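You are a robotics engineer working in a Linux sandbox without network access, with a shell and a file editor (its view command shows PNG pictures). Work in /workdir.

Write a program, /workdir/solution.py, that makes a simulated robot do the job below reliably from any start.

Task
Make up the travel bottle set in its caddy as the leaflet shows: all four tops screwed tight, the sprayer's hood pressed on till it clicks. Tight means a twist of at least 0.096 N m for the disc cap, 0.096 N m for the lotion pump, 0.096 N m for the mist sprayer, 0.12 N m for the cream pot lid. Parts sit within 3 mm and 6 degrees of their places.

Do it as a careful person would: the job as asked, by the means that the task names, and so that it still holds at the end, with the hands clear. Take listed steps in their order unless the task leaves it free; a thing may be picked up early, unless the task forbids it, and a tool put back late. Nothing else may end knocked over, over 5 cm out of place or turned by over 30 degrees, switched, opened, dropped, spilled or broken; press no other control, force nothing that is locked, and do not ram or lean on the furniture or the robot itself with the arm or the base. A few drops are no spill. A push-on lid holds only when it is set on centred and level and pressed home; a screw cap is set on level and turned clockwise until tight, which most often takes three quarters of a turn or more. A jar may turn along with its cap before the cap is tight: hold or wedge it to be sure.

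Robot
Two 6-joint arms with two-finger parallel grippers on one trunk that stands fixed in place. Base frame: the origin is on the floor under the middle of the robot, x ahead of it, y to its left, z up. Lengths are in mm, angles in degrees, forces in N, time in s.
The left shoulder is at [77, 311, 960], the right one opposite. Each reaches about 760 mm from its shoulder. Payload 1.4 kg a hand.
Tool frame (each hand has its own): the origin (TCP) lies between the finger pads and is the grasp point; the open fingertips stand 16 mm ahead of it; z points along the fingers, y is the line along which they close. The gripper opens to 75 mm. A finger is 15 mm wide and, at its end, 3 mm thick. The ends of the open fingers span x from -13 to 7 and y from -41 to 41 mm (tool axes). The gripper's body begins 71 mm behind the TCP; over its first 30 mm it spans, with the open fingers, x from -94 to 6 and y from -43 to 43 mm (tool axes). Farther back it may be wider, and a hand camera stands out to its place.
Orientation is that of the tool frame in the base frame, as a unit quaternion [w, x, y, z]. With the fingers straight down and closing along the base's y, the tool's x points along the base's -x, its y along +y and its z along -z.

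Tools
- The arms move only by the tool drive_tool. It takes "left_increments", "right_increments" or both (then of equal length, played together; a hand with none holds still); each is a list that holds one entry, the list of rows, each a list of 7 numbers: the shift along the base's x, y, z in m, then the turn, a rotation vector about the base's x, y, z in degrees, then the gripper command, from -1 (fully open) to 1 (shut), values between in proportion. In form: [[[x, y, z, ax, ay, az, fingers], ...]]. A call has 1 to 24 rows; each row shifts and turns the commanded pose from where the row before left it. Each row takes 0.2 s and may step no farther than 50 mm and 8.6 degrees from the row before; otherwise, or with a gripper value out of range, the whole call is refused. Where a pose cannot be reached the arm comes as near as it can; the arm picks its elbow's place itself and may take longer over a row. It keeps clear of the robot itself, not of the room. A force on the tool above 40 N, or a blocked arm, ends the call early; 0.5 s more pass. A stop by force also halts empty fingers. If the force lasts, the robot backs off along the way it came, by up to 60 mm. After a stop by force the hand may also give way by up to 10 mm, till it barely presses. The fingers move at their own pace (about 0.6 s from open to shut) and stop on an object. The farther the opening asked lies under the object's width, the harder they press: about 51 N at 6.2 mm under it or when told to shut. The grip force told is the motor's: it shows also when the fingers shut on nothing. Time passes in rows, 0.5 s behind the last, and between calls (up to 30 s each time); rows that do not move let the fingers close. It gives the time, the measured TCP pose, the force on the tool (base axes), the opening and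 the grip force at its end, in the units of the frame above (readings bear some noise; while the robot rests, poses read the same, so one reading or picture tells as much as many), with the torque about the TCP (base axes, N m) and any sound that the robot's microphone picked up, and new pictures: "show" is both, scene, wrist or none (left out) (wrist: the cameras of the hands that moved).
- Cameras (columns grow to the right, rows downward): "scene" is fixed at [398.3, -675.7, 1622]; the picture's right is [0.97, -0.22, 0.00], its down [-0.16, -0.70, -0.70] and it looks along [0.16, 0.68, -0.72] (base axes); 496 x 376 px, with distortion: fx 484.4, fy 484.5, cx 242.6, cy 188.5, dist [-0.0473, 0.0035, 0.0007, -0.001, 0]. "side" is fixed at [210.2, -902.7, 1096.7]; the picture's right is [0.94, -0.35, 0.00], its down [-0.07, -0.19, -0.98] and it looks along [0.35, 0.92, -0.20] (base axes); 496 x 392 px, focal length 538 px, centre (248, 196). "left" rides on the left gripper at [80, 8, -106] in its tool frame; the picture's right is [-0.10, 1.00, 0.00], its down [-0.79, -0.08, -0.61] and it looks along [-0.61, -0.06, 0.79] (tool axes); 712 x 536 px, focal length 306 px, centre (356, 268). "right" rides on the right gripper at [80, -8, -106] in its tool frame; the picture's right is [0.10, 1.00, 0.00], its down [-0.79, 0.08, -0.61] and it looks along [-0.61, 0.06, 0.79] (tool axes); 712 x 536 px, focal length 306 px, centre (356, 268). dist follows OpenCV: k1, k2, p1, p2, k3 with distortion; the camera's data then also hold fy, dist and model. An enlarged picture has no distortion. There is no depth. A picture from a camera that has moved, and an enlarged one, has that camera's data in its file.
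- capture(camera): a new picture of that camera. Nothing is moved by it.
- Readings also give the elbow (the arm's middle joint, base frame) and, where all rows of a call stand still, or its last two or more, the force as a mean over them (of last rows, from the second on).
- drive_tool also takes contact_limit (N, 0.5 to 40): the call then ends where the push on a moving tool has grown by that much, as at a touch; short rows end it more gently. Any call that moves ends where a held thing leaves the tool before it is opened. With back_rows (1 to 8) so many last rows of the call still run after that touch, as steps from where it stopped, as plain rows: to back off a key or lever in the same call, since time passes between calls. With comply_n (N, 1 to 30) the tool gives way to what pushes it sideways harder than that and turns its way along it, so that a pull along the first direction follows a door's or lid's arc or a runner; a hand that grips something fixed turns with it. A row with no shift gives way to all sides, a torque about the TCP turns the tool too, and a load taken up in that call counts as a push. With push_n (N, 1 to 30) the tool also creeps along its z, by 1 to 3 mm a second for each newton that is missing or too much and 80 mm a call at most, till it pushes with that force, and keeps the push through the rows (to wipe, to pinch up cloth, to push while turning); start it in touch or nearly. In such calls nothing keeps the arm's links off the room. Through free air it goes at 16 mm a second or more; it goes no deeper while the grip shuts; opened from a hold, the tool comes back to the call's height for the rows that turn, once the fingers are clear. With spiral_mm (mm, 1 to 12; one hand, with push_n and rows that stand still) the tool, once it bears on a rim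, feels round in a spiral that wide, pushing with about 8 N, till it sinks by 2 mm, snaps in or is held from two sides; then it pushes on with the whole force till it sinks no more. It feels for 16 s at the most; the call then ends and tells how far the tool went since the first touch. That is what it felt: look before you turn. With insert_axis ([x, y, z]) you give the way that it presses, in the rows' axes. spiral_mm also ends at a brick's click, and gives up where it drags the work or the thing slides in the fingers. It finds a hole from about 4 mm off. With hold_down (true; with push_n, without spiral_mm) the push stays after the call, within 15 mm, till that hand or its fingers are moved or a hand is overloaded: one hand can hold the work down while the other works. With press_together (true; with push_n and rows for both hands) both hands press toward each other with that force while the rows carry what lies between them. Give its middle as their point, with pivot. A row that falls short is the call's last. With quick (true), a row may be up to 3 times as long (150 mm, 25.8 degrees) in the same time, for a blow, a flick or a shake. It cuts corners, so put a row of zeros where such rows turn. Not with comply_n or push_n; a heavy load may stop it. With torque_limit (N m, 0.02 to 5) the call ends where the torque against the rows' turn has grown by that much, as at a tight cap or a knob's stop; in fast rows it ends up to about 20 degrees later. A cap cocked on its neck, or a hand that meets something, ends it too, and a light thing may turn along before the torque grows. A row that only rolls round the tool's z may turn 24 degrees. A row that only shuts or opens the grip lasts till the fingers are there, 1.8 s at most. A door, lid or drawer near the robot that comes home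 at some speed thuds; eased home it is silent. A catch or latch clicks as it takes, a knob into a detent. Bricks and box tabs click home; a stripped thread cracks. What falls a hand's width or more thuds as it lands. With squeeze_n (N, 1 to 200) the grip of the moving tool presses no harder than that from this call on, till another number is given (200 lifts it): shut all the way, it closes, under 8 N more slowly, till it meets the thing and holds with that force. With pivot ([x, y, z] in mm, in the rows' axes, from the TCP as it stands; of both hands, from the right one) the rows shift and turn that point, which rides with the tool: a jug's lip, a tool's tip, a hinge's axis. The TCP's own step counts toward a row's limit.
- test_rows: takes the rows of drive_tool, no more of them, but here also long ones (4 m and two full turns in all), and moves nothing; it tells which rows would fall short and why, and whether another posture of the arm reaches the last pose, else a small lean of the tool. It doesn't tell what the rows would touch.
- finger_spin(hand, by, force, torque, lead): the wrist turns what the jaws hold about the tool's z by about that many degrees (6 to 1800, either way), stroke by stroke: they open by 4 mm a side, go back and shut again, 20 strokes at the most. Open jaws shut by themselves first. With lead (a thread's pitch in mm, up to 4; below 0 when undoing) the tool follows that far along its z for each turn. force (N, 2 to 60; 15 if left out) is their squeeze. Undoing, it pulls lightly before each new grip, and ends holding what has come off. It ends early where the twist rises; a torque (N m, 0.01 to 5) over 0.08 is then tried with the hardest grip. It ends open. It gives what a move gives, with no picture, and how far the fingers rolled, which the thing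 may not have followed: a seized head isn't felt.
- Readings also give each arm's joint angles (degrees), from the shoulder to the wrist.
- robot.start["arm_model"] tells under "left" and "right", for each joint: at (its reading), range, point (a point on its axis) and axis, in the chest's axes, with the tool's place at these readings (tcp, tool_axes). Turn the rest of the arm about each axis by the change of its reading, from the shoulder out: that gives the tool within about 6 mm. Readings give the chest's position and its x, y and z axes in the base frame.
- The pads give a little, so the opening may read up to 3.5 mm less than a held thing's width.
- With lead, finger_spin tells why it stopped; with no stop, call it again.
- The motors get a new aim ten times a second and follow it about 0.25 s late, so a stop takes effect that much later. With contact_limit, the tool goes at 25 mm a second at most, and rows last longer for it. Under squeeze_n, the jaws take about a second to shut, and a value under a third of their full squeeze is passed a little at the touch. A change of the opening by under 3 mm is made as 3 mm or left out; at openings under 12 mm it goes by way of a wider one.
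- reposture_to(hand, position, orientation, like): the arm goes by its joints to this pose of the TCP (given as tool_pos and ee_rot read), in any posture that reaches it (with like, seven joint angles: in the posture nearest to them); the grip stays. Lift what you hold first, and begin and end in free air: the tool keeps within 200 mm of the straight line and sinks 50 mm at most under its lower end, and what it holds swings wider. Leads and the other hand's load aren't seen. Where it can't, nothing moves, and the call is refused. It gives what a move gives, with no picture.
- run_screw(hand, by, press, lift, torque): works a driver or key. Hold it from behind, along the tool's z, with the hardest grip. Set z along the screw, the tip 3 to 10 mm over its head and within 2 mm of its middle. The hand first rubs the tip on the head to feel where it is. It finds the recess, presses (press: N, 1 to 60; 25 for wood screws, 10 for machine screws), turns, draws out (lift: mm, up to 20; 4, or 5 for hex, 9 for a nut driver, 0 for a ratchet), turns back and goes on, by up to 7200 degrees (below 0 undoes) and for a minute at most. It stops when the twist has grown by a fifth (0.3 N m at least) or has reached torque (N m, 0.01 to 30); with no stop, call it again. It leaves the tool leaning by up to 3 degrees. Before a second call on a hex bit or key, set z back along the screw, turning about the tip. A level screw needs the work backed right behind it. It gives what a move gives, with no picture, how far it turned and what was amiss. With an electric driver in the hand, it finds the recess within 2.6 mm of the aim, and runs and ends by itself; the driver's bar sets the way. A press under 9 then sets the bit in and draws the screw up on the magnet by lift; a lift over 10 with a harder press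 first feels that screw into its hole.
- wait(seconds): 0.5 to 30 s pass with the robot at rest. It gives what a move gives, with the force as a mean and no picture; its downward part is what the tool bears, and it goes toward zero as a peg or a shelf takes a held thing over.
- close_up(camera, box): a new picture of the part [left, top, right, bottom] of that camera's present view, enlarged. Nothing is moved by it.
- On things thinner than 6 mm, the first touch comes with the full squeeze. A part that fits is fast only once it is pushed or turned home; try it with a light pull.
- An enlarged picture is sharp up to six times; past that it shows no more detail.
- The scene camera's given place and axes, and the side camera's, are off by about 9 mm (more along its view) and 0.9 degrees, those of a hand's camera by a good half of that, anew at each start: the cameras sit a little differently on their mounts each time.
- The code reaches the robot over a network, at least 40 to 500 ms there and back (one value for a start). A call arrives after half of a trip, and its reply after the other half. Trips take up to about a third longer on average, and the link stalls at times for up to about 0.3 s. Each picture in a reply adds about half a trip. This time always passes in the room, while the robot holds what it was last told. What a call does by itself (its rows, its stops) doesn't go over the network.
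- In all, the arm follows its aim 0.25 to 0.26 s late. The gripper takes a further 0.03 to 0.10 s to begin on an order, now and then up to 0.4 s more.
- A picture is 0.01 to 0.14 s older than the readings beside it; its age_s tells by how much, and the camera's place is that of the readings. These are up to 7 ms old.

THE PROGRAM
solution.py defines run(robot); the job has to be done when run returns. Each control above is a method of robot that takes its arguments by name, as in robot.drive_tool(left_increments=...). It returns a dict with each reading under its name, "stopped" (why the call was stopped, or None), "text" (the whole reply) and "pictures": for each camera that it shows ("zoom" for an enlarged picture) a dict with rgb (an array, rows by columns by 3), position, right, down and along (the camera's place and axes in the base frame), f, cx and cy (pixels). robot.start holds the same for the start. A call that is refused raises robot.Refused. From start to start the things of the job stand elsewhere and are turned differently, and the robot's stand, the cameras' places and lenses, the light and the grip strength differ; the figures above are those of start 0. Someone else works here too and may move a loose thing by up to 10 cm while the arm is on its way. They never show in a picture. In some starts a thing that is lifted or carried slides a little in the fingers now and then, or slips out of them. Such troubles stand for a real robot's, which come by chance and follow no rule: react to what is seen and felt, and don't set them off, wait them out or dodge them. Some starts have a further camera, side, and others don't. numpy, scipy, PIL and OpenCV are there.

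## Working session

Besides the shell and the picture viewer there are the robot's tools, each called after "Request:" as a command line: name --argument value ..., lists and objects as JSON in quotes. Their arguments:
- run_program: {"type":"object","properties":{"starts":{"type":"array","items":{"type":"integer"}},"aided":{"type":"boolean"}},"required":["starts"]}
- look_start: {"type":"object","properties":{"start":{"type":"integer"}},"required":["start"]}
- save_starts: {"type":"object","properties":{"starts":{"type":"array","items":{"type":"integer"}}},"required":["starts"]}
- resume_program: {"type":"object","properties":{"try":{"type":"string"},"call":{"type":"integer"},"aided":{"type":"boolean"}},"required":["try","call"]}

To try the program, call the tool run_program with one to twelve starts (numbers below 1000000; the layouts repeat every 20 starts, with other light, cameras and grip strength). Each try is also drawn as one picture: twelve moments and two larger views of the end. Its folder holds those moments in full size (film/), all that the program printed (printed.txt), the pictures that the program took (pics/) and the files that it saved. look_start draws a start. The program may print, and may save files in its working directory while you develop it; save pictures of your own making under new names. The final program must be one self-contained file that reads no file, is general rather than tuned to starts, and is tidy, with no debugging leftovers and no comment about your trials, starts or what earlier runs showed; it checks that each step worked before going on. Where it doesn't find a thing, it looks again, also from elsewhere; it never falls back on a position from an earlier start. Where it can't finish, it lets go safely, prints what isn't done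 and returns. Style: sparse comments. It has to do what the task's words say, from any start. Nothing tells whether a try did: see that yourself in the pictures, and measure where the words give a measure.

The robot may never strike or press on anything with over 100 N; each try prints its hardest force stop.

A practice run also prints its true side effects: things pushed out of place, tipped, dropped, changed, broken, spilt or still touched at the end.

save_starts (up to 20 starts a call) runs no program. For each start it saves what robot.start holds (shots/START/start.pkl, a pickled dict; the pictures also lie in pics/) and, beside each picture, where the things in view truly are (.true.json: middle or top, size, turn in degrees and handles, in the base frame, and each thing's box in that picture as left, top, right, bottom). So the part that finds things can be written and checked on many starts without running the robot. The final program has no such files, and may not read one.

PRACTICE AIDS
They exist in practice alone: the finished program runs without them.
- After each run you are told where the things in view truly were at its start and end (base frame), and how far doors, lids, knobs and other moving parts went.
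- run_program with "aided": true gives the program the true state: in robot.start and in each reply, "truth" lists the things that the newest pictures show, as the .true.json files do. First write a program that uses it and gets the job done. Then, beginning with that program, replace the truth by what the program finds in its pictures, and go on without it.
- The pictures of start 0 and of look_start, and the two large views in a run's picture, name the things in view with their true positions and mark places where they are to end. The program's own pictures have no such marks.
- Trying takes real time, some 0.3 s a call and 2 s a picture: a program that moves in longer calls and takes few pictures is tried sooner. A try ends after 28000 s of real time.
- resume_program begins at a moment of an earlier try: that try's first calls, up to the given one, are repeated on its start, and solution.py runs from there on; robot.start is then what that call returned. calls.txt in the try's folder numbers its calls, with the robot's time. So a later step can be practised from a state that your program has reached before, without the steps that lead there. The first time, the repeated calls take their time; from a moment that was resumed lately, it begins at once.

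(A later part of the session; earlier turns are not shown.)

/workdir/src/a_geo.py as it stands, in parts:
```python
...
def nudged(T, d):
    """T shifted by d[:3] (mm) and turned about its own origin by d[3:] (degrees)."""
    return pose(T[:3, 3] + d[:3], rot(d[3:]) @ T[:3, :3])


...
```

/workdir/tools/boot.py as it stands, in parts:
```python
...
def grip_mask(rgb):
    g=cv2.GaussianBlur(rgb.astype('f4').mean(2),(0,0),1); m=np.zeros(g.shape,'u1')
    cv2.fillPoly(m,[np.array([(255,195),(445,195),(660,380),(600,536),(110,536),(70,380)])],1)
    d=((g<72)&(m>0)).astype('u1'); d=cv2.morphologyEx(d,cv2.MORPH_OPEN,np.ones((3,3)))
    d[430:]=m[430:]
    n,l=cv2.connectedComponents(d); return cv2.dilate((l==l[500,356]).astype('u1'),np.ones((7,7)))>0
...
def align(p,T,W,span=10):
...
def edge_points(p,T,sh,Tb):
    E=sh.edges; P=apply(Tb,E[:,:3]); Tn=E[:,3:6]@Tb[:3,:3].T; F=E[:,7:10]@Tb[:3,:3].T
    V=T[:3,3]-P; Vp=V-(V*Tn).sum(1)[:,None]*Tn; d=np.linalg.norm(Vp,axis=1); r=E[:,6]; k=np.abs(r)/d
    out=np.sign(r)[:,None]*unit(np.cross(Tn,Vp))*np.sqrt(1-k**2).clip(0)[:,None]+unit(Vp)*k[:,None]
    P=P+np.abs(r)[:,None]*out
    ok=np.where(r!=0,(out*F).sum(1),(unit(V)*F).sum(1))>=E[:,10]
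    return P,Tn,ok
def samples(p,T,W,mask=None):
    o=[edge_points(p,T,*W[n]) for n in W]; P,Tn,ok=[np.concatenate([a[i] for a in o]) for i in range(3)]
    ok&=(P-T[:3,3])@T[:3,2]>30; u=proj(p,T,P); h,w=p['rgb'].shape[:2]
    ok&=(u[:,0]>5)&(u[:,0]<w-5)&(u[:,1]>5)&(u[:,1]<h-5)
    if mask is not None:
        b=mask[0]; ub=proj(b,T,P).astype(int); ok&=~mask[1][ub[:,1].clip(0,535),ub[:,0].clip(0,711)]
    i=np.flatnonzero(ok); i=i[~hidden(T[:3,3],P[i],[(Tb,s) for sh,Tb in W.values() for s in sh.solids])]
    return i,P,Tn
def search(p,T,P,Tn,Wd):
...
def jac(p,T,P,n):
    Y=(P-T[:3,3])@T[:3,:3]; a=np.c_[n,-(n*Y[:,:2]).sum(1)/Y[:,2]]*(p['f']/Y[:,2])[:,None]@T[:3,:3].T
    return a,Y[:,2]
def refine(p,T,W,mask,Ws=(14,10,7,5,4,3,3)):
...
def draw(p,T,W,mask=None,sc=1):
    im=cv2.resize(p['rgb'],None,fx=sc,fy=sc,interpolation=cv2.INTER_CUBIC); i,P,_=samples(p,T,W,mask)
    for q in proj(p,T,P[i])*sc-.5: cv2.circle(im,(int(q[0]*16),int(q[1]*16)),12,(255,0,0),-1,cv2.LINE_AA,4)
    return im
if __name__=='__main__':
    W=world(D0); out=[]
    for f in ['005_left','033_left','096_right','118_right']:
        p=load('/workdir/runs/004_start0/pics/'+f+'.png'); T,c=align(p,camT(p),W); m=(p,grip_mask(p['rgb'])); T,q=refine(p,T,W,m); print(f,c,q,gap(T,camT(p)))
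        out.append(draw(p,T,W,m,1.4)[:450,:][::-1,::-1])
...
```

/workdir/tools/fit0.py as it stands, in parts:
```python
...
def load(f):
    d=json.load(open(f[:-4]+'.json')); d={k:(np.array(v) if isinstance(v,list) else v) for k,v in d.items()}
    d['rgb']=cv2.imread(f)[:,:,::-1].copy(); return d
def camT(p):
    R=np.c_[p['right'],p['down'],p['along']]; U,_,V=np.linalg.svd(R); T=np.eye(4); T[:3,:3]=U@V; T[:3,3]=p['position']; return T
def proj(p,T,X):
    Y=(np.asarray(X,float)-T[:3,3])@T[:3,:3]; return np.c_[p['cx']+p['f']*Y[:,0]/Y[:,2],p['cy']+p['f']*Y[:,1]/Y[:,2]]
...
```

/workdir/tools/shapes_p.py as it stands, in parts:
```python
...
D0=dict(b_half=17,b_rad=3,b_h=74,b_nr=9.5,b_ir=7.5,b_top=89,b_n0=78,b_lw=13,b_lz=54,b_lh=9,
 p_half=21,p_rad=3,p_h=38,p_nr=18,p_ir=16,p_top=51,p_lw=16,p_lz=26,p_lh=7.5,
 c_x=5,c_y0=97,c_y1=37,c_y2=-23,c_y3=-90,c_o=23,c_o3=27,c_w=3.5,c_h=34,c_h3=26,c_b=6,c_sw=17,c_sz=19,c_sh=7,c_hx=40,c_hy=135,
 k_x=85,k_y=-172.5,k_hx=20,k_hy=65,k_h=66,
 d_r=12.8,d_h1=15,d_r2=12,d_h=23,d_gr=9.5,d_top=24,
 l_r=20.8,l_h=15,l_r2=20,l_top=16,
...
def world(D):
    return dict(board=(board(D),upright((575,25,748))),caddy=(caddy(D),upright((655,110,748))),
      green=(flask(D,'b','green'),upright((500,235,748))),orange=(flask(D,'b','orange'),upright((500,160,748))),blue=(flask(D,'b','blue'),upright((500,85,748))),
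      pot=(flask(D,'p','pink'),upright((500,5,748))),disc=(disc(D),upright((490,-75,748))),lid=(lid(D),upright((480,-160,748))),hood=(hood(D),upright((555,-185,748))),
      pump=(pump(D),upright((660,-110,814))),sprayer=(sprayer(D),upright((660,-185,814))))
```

View /tmp/a.png

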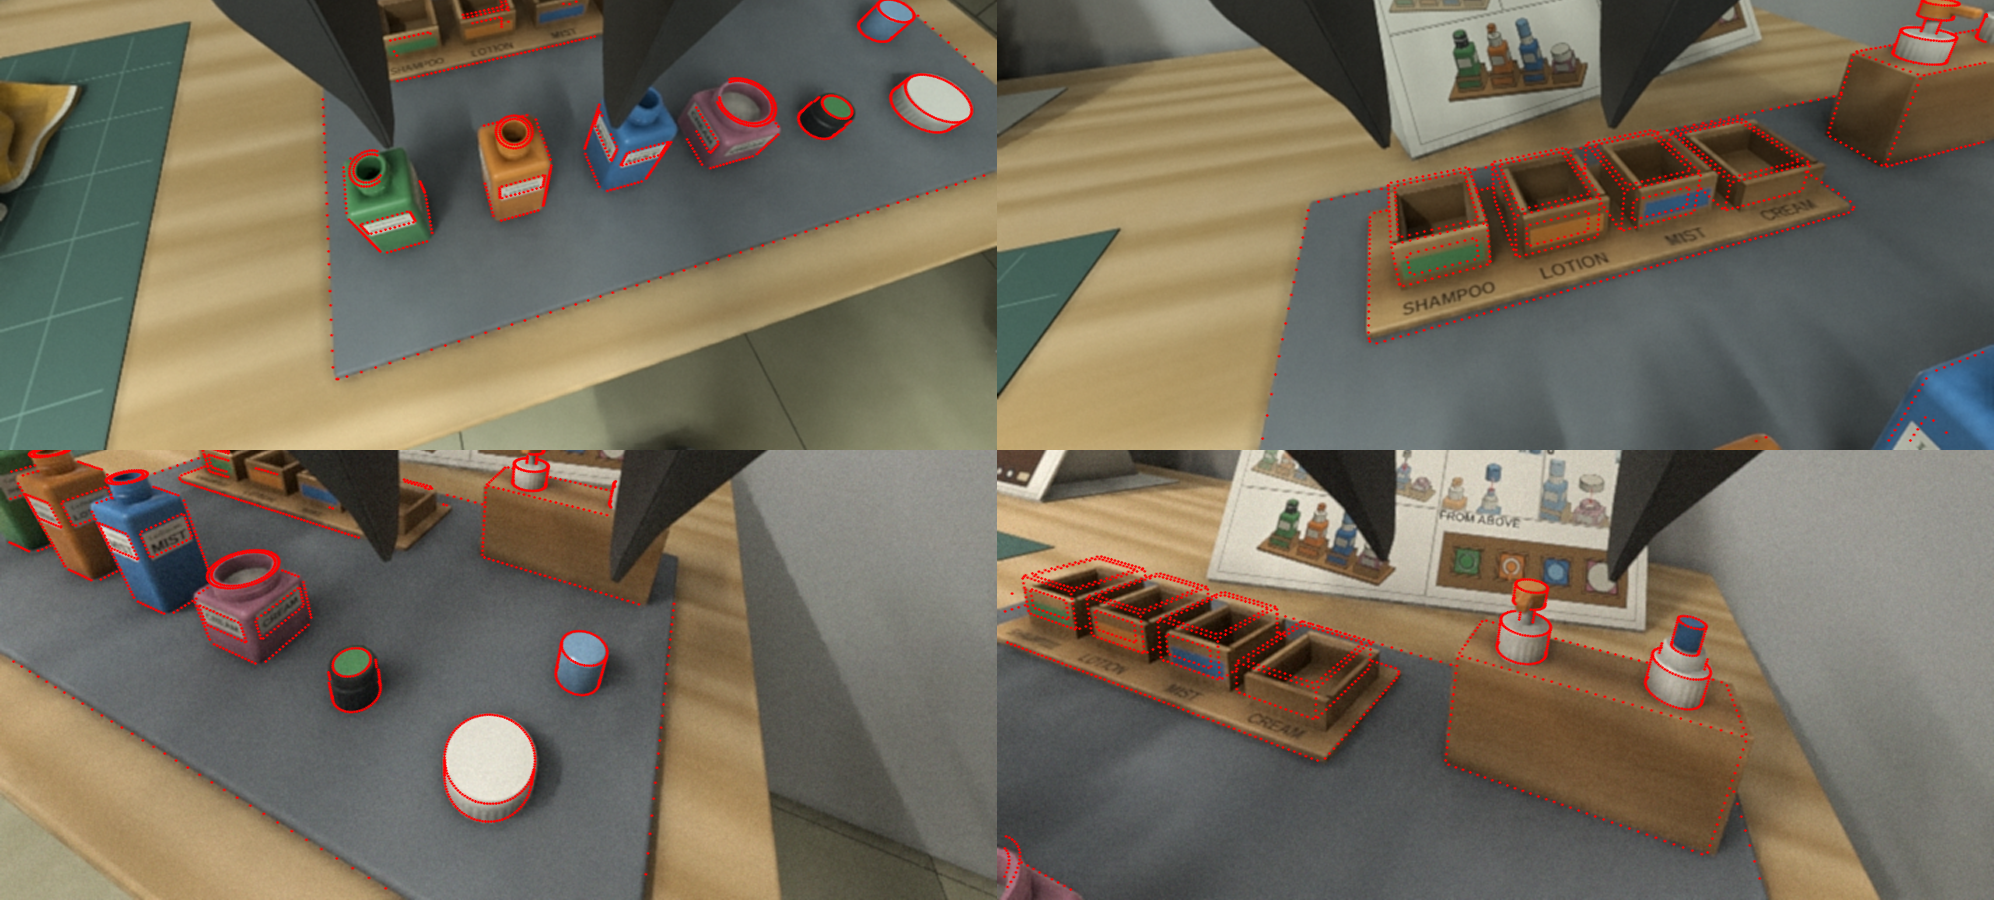

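```bash
cd /workdir; cat > tools/dims.py <<'E'
from boot import *
import json,os
def groups(run):
    G=[]
    for f in sorted(glob.glob(run+'/pics/*.png')):
        if '000_' in f or 'side' in f or 'scene' in f: continue
        p=load(f); p['name']=f
        if 'zoom' in f: G[-1].append(p)
        else: G.append([p])
    return G
def bundle(G,Ts,D,worldf,fixed,sched,masks):
    keys=[k for k in D if k not in fixed]; nk=len(keys); Dp=dict(D)
    for Wd in sched:
        W=worldf(D); Wk=[worldf({**D,k:D[k]+1e-5}) for k in keys]
        chg=[[n for n in W if W[n][0].edges.shape==w[n][0].edges.shape and not np.array_equal(W[n][0].edges,w[n][0].edges)] for w in Wk]
        offs=dict(zip(W,np.cumsum([0]+[len(W[n][0].edges) for n in W])))
        rows=[]
        for gi,g in enumerate(G):
            T=Ts[gi]; P0=np.concatenate([edge_points(None,T,*W[n])[0] for n in W]); dP=np.zeros((len(P0),3,nk),'f4')
            for j,w in enumerate(Wk):
                for n in chg[j]: a=offs[n]; b=a+len(W[n][0].edges); dP[a:b,:,j]=(edge_points(None,T,*w[n])[0]-P0[a:b])/1e-5
            for p in g:
                z=p['f']/306.3; i,P,Tn=samples(p,T,W,masks[gi]); 
                if len(i)<10: continue
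                P=P[i]; Wp=max(2.5,Wd*z); e,n,w=search(p,T,P,Tn[i],Wp); r=((proj(p,T,P)-e)*n).sum(1); a,zz=jac(p,T,P,n)
                rows.append((gi,r,-np.c_[a,np.cross(P-T[:3,3],a)*np.pi/180],np.einsum('ni,nik->nk',a,dP[i]),w/(.3+(.15*p['f']/zz)**2),Wp))
        x=np.zeros(nk+6*len(G))
        for it in range(4):
            H=np.eye(len(x))*.5; b=np.zeros(len(x)); b[:nk]=.5*np.array([D[k]-Dp[k] for k in keys]); inl=[]
            for gi,r,Jc,Jd,w,Wp in rows:
                ix=np.r_[np.arange(nk),nk+6*gi+np.arange(6)]; J=np.c_[Jd,Jc]; rr=r+J@x[ix]; ww=w/(1+(rr/(Wp/4))**2)
                H[np.ix_(ix,ix)]+=J.T@(J*ww[:,None]); b[ix]+=J.T@(ww*r); inl.append(np.abs(rr[w>0]))
            x=-np.linalg.solve(H,b)
        for j,k in enumerate(keys): D[k]+=x[j]
        for gi in range(len(G)): Ts[gi]=nudged(Ts[gi],x[nk+6*gi:nk+6*gi+6])
        print(Wd,np.median(np.concatenate(inl)).round(2),end='; ')
    return D,Ts
if __name__=='__main__':
    D={k:v+.0137 for k,v in D0.items()}; D.update(c_x=2.01,c_y0=97.01,c_y1=35.01,c_y2=-27.01,c_y3=-94.01,c_o=22.01,c_o3=26.01,w_hx=150.001,w_hy=260.001,c_hx=40.001,c_hy=135.001)
    W=world(D); G=groups('/workdir/runs/004_start0')[:-2]; masks=[(g[0],grip_mask(g[0]['rgb'])) for g in G]; Ts=[]
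    for g,m in zip(G,masks):
        T,c=align(g[0],camT(g[0]),W); T,q=refine(g[0],T,W,m); Ts.append(T); print(round(q,2),end=' ')
    D,Ts=bundle(G,Ts,D,world,['w_hx','w_hy','c_hx','c_hy'],[6,5,4,4,3,3,2,2,1.5,1.2,1],masks)
    print({k:round(float(v),2) for k,v in D.items()})
    pickle.dump((D,Ts),open('/workdir/tools/dims.pkl','wb'))
E
cat > tools/showdims.py <<'E'
from dims import *
D,Ts=pickle.load(open('/workdir/tools/dims.pkl','rb')); W=world(D); G=groups('/workdir/runs/004_start0')[:-2]; out=[]
for f in sys.argv[1:]:
    for g,T in zip(G,Ts):
        for p in g:
            if '/'+f+'_' in p['name']: out.append(draw(p,T,W,(g[0],grip_mask(g[0]['rgb'])))[::-1,::-1][40:500,30:690])
cv2.imwrite('/tmp/a.png',np.vstack([np.hstack(out[i:i+3]) for i in range(0,len(out),3)])[:,:,::-1])
E
cd tools; time python3 dims.py; python3 showdims.py 034 042 007 017 103 104
```

```text
0.73 0.72 0.74 0.58 0.54 0.59 0.76 0.79 0.74 0.43 0.42 0.65 0.67 0.55 0.55 0.55 0.52 6 0.71; 5 0.57; 4 0.51; 4 0.49; 3 0.44; 3 0.43; 2 0.38; 2 0.36; 1.5 0.34; 1.2 0.32; 1 0.32; {'b_half': 17.09, 'b_rad': 4.4, 'b_h': 74.52, 'b_nr': 6.43, 'b_ir': 6.43, 'b_top': 88.86, 'b_n0': 78.01, 'b_lw': 12.59, 'b_lz': 51.81, 'b_lh': 9.2, 'p_half': 21.06, 'p_rad': 4.21, 'p_h': 39.93, 'p_nr': 15.7, 'p_ir': 15.7, 'p_top': 51.74, 'p_lw': 15.07, 'p_lz': 28.79, 'p_lh': 7.58, 'c_x': 1.27, 'c_y0': 94.29, 'c_y1': 33.6, 'c_y2': -30.4, 'c_y3': -96.32, 'c_o': 21.31, 'c_o3': 25.3, 'c_w': 0.01, 'c_h': 33.91, 'c_h3': 25.89, 'c_b': 4.85, 'c_sw': 21.81, 'c_sz': 16.02, 'c_sh': 6.14, 'c_hx': 40.0, 'c_hy': 135.0, 'k_x': 85.05, 'k_y': -172.55, 'k_hx': 19.92, 'k_hy': 67.34, 'k_h': 65.35, 'd_r': 12.77, 'd_h1': 15.01, 'd_r2': 12.41, 'd_h': 23.01, 'd_gr': 9.52, 'd_top': 24.46, 'l_r': 21.19, 'l_h': 15.27, 'l_r2': 20.01, 'l_top': 16.01, 'h_r':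 13.04, 'h_h': 23.88, 'h_r2': 12.01, 'h_top': 25.51, 'u_r': 13.06, 'u_h': 15.75, 'u_sr': 3.9, 'u_z1': 27.77, 'u_hr': 8.47, 'u_z2': 35.89, 'u_r2': 12.01, 'u_h2': 16.51, 'u_hr2': 7.01, 'u_top': 37.01, 's_r2': 9.51, 's_z2': 24.33, 's_br': 5.88, 's_z3': 35.82, 'w_hx': 150.0, 'w_hy': 260.0, 'w_rad': 3.88}/workdir/tools/boot.py:48: RuntimeWarning: invalid value encountered in sqrt
  out=np.sign(r)[:,None]*unit(np.cross(Tn,Vp))*np.sqrt(1-k**2).clip(0)[:,None]+unit(Vp)*k[:,None]
/workdir/tools/boot.py:57: RuntimeWarning: invalid value encountered in cast
  b=mask[0]; ub=proj(b,T,P).astype(int); ok&=~mask[1][ub[:,1].clip(0,535),ub[:,0].clip(0,711)]

real	0m32.508s
user	0m33.133s
sys	0m1.405s
```

View /tmp/a.png

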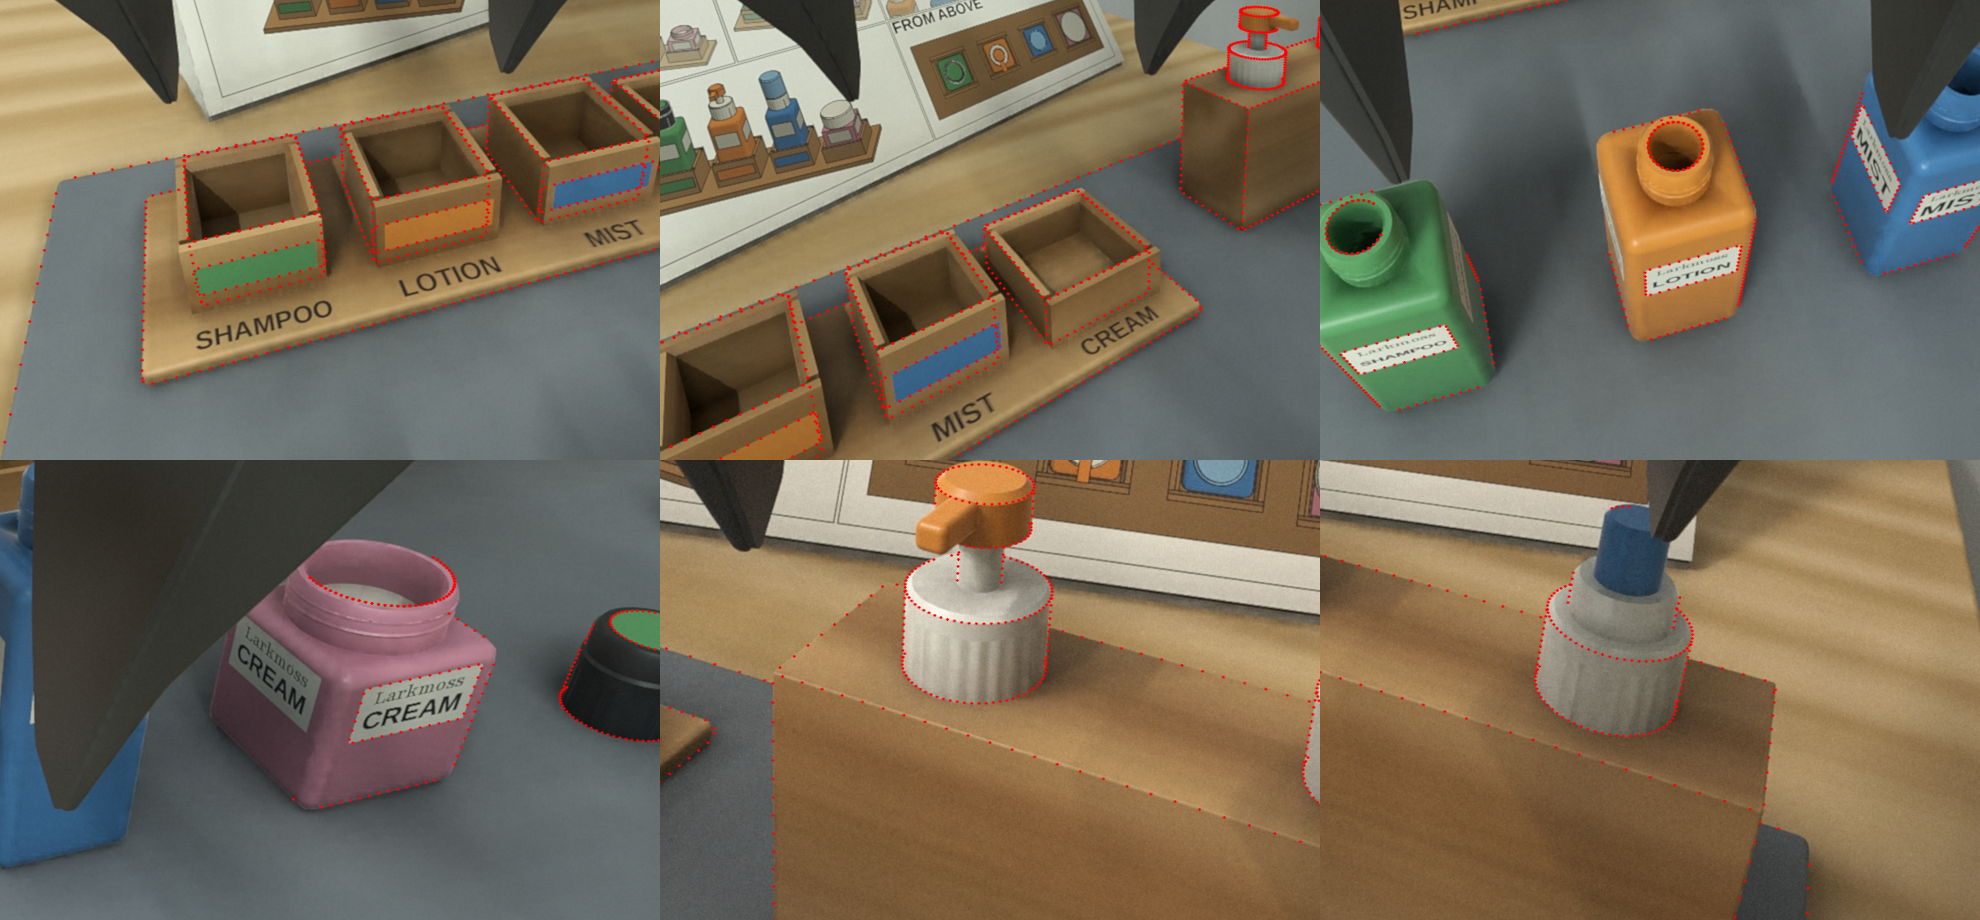

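```bash
cd /workdir && ls -R | head -80 && cat src/a_geo.py
```

```text
.:
pics
runs
shots
solution.py
src
start0
tools

./pics:

./runs:
002_start0
003_start1
004_start0
005_start1
006_start0
006_start1
006_start15
006_start16
006_start2
006_start5
006_start8
006_start9
007_start2

./runs/002_start0:
calls.txt
film
film.png
pics
printed.txt
solution.py

./runs/002_start0/film:
00_0s.png
01_0s.png
02_0s.png
03_0s.png
04_0s.png
05_0s.png
06_4s.png
07_4s.png
08_4s.png
09_4s.png
10_4s.png
11_4s.png

./runs/002_start0/pics:
000_left.json
000_left.png
000_right.json
000_right.png
000_scene.json
000_scene.png
000_side.json
000_side.png
001_zoom.json
001_zoom.png
002_zoom.json
002_zoom.png
003_zoom.json
003_zoom.png
004_zoom.json
004_zoom.png
005_zoom.json
005_zoom.png
006_zoom.json
006_zoom.png
007_zoom.json
007_zoom.png
008_zoom.json
008_zoom.png
009_zoom.json
009_zoom.png
010_zoom.json
010_zoom.png

./runs/003_start1:
import numpy as np
import cv2
from scipy.spatial import ConvexHull
from scipy.spatial.transform import Rotation

UP = np.array([0.0, 0.0, 1.0])


# ---------------------------------------------------------------- poses

def rot(vector):
    return Rotation.from_rotvec(np.array(vector, float), degrees=True).as_matrix()


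def rotvec(R):
    return Rotation.from_matrix(R).as_rotvec(degrees=True)


def pose(place=(0, 0, 0), R=None):
    T = np.eye(4)
    T[:3, 3] = place
    if R is not None:
        T[:3, :3] = R
    return T


def upright(place, yaw=0.0):
    return pose(place, rot(UP * yaw))


def inv(T):
    return pose(-T[:3, :3].T @ T[:3, 3], T[:3, :3].T)


def apply(T, points):
    return np.asarray(points, float) @ T[:3, :3].T + T[:3, 3]


def nudged(T, d):
    """T shifted by d[:3] (mm) and turned about its own origin by d[3:] (degrees)."""
    return pose(T[:3, 3] + d[:3], rot(d[3:]) @ T[:3, :3])


def gap(A, B):
    """The nudge that takes B to A."""
    return np.r_[A[:3, 3] - B[:3, 3], rotvec(A[:3, :3] @ B[:3, :3].T)]


def yaw_of(T):
    return np.degrees(np.arctan2(T[1, 0] - T[0, 1], T[0, 0] + T[1, 1]))


def lean_of(T):
    return np.degrees(np.arccos(np.clip(T[2, 2], -1, 1)))


def wrap(angle, period=360.0):
    return (angle + period / 2) % period - period / 2


def unit(v):
    return v / np.maximum(np.linalg.norm(v, axis=-1, keepdims=True), 1e-9)


def norm(v):
    return float(np.linalg.norm(v))


# ---------------------------------------------------------------- shapes

class Solid:
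    """A convex lump with the name of its colour."""

    def __init__(self, corners, colour):
        self.corners = np.array(corners, float)
        planes = ConvexHull(self.corners).equations
        self.planes = planes[np.unique(planes.round(3), axis=0, return_index=True)[1]]
        self.middle = self.corners.mean(0)
        self.radius = np.linalg.norm(self.corners - self.middle, axis=1).max()
        self.colour = colour


class Shape:
    """Solids, and points on the edges that a camera can see of them.

    An edge point is: place, tangent, radius of its rounding (signed, for the side), the
    direction in which it faces, the least cosine with that direction, and a weight.
    """

    def __init__(self, step=2.5):
        self.step, self.solids, self.edges = step, [], np.zeros((0, 12))

    def points(self, P, T, radius=0.0, facing=(0, 0, 0), cosine=-1.0, weight=1.0):
        rows = np.zeros((len(P), 12))
        rows[:, :3], rows[:, 3:6], rows[:, 6] = P, unit(np.asarray(T, float)), radius
        rows[:, 7:10], rows[:, 10], rows[:, 11] = facing, cosine, weight
        self.edges = np.vstack([self.edges, rows])

    def line(self, a, b, step=None, **options):
        a, b = np.array(a, float), np.array(b, float)
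        n = max(2, int(norm(b - a) / (step or self.step)))
        self.points(a + np.outer((np.arange(n) + 0.5) / n, b - a), b - a, **options)

    def loop(self, corners, **options):
        for a, b in zip(corners, corners[1:] + corners[:1]):
            self.line(a, b, **options)

    def ring(self, r, z, **options):
        a = np.linspace(0, 2 * np.pi, max(16, int(4 * np.pi * r / self.step)), endpoint=False)
        self.points(np.c_[r * np.cos(a), r * np.sin(a), z + 0 * a], np.c_[-np.sin(a), np.cos(a), 0 * a], **options)

    def drum(self, r, z0, z1, colour, outline=True, weight=1.0):
        a = np.linspace(0, 2 * np.pi, 16, endpoint=False)
        self.solids.append(Solid([(r * np.cos(t), r * np.sin(t), z) for t in a for z in (z0, z1)], colour))
        for side in (r, -r) if outline else ():
            self.line((0, 0, z0 + 0.5), (0, 0, z1 - 0.5), step=self.step / 2, radius=side, weight=weight)

    def block(self, low, high, colour, rounding=0.0, outline=True, weight=1.0):
        low, high = np.array(low, float), np.array(high, float)
        middle, half, axes = (low + high) / 2, (high - low) / 2 - rounding, np.eye(3)
        signs = np.array([(i, j, k) for i in (-1, 1) for j in (-1, 1) for k in (-1, 1)])
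        self.solids.append(Solid([middle + s * (half + rounding * e) for s in signs for e in axes], colour))
        for k in range(3) if outline else ():
            for i, j in ((-1, -1), (-1, 1), (1, -1), (1, 1)):
                out = i * axes[k - 1] + j * axes[k - 2]
                a, b = middle + (out - axes[k]) * half, middle + (out + axes[k]) * half
                if rounding:
                    for side in (rounding, -rounding):
                        self.line(a, b, radius=side, facing=unit(out), cosine=0.7, weight=weight)
                else:
                    self.line(a, b, weight=weight)

    def label(self, middle, facing, half_width, half_height):
        middle, side = np.array(middle, float), np.cross(UP, facing) * half_width
        self.loop([middle + i * side + j * half_height * UP for i, j in ((-1, -1), (1, -1), (1, 1), (-1, 1))],
                  facing=facing, cosine=0.25)


def hidden(eye, points, placed_solids, shrink=0.45):
    """Which of the points lie behind one of the solids, given as (pose, solid)."""
    out = np.zeros(len(points), bool)
    rays = points - eye
    length2 = (rays ** 2).sum(1)
    for T, solid in placed_solids:
        to_middle = apply(T, solid.middle) - eye
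        t = np.clip(rays @ to_middle / length2, 0, 1)
        near = np.flatnonzero((((rays * t[:, None] - to_middle) ** 2).sum(1) < (solid.radius - min(shrink, 0)) ** 2) & ~out)
        if len(near):
            normals = solid.planes[:, :3] @ T[:3, :3].T
            outside = normals @ (eye - T[:3, 3]) + solid.planes[:, 3] + shrink
            rate = rays[near] @ normals.T
            cross = -outside / np.where(np.abs(rate) < 1e-9, 1e-9, rate)
            enter = np.where(rate < 0, cross, 0).max(1)
            out[near] = np.maximum(enter, 0) < np.where(rate >= 0, cross, 1).min(1).clip(None, 1)
    return out
```

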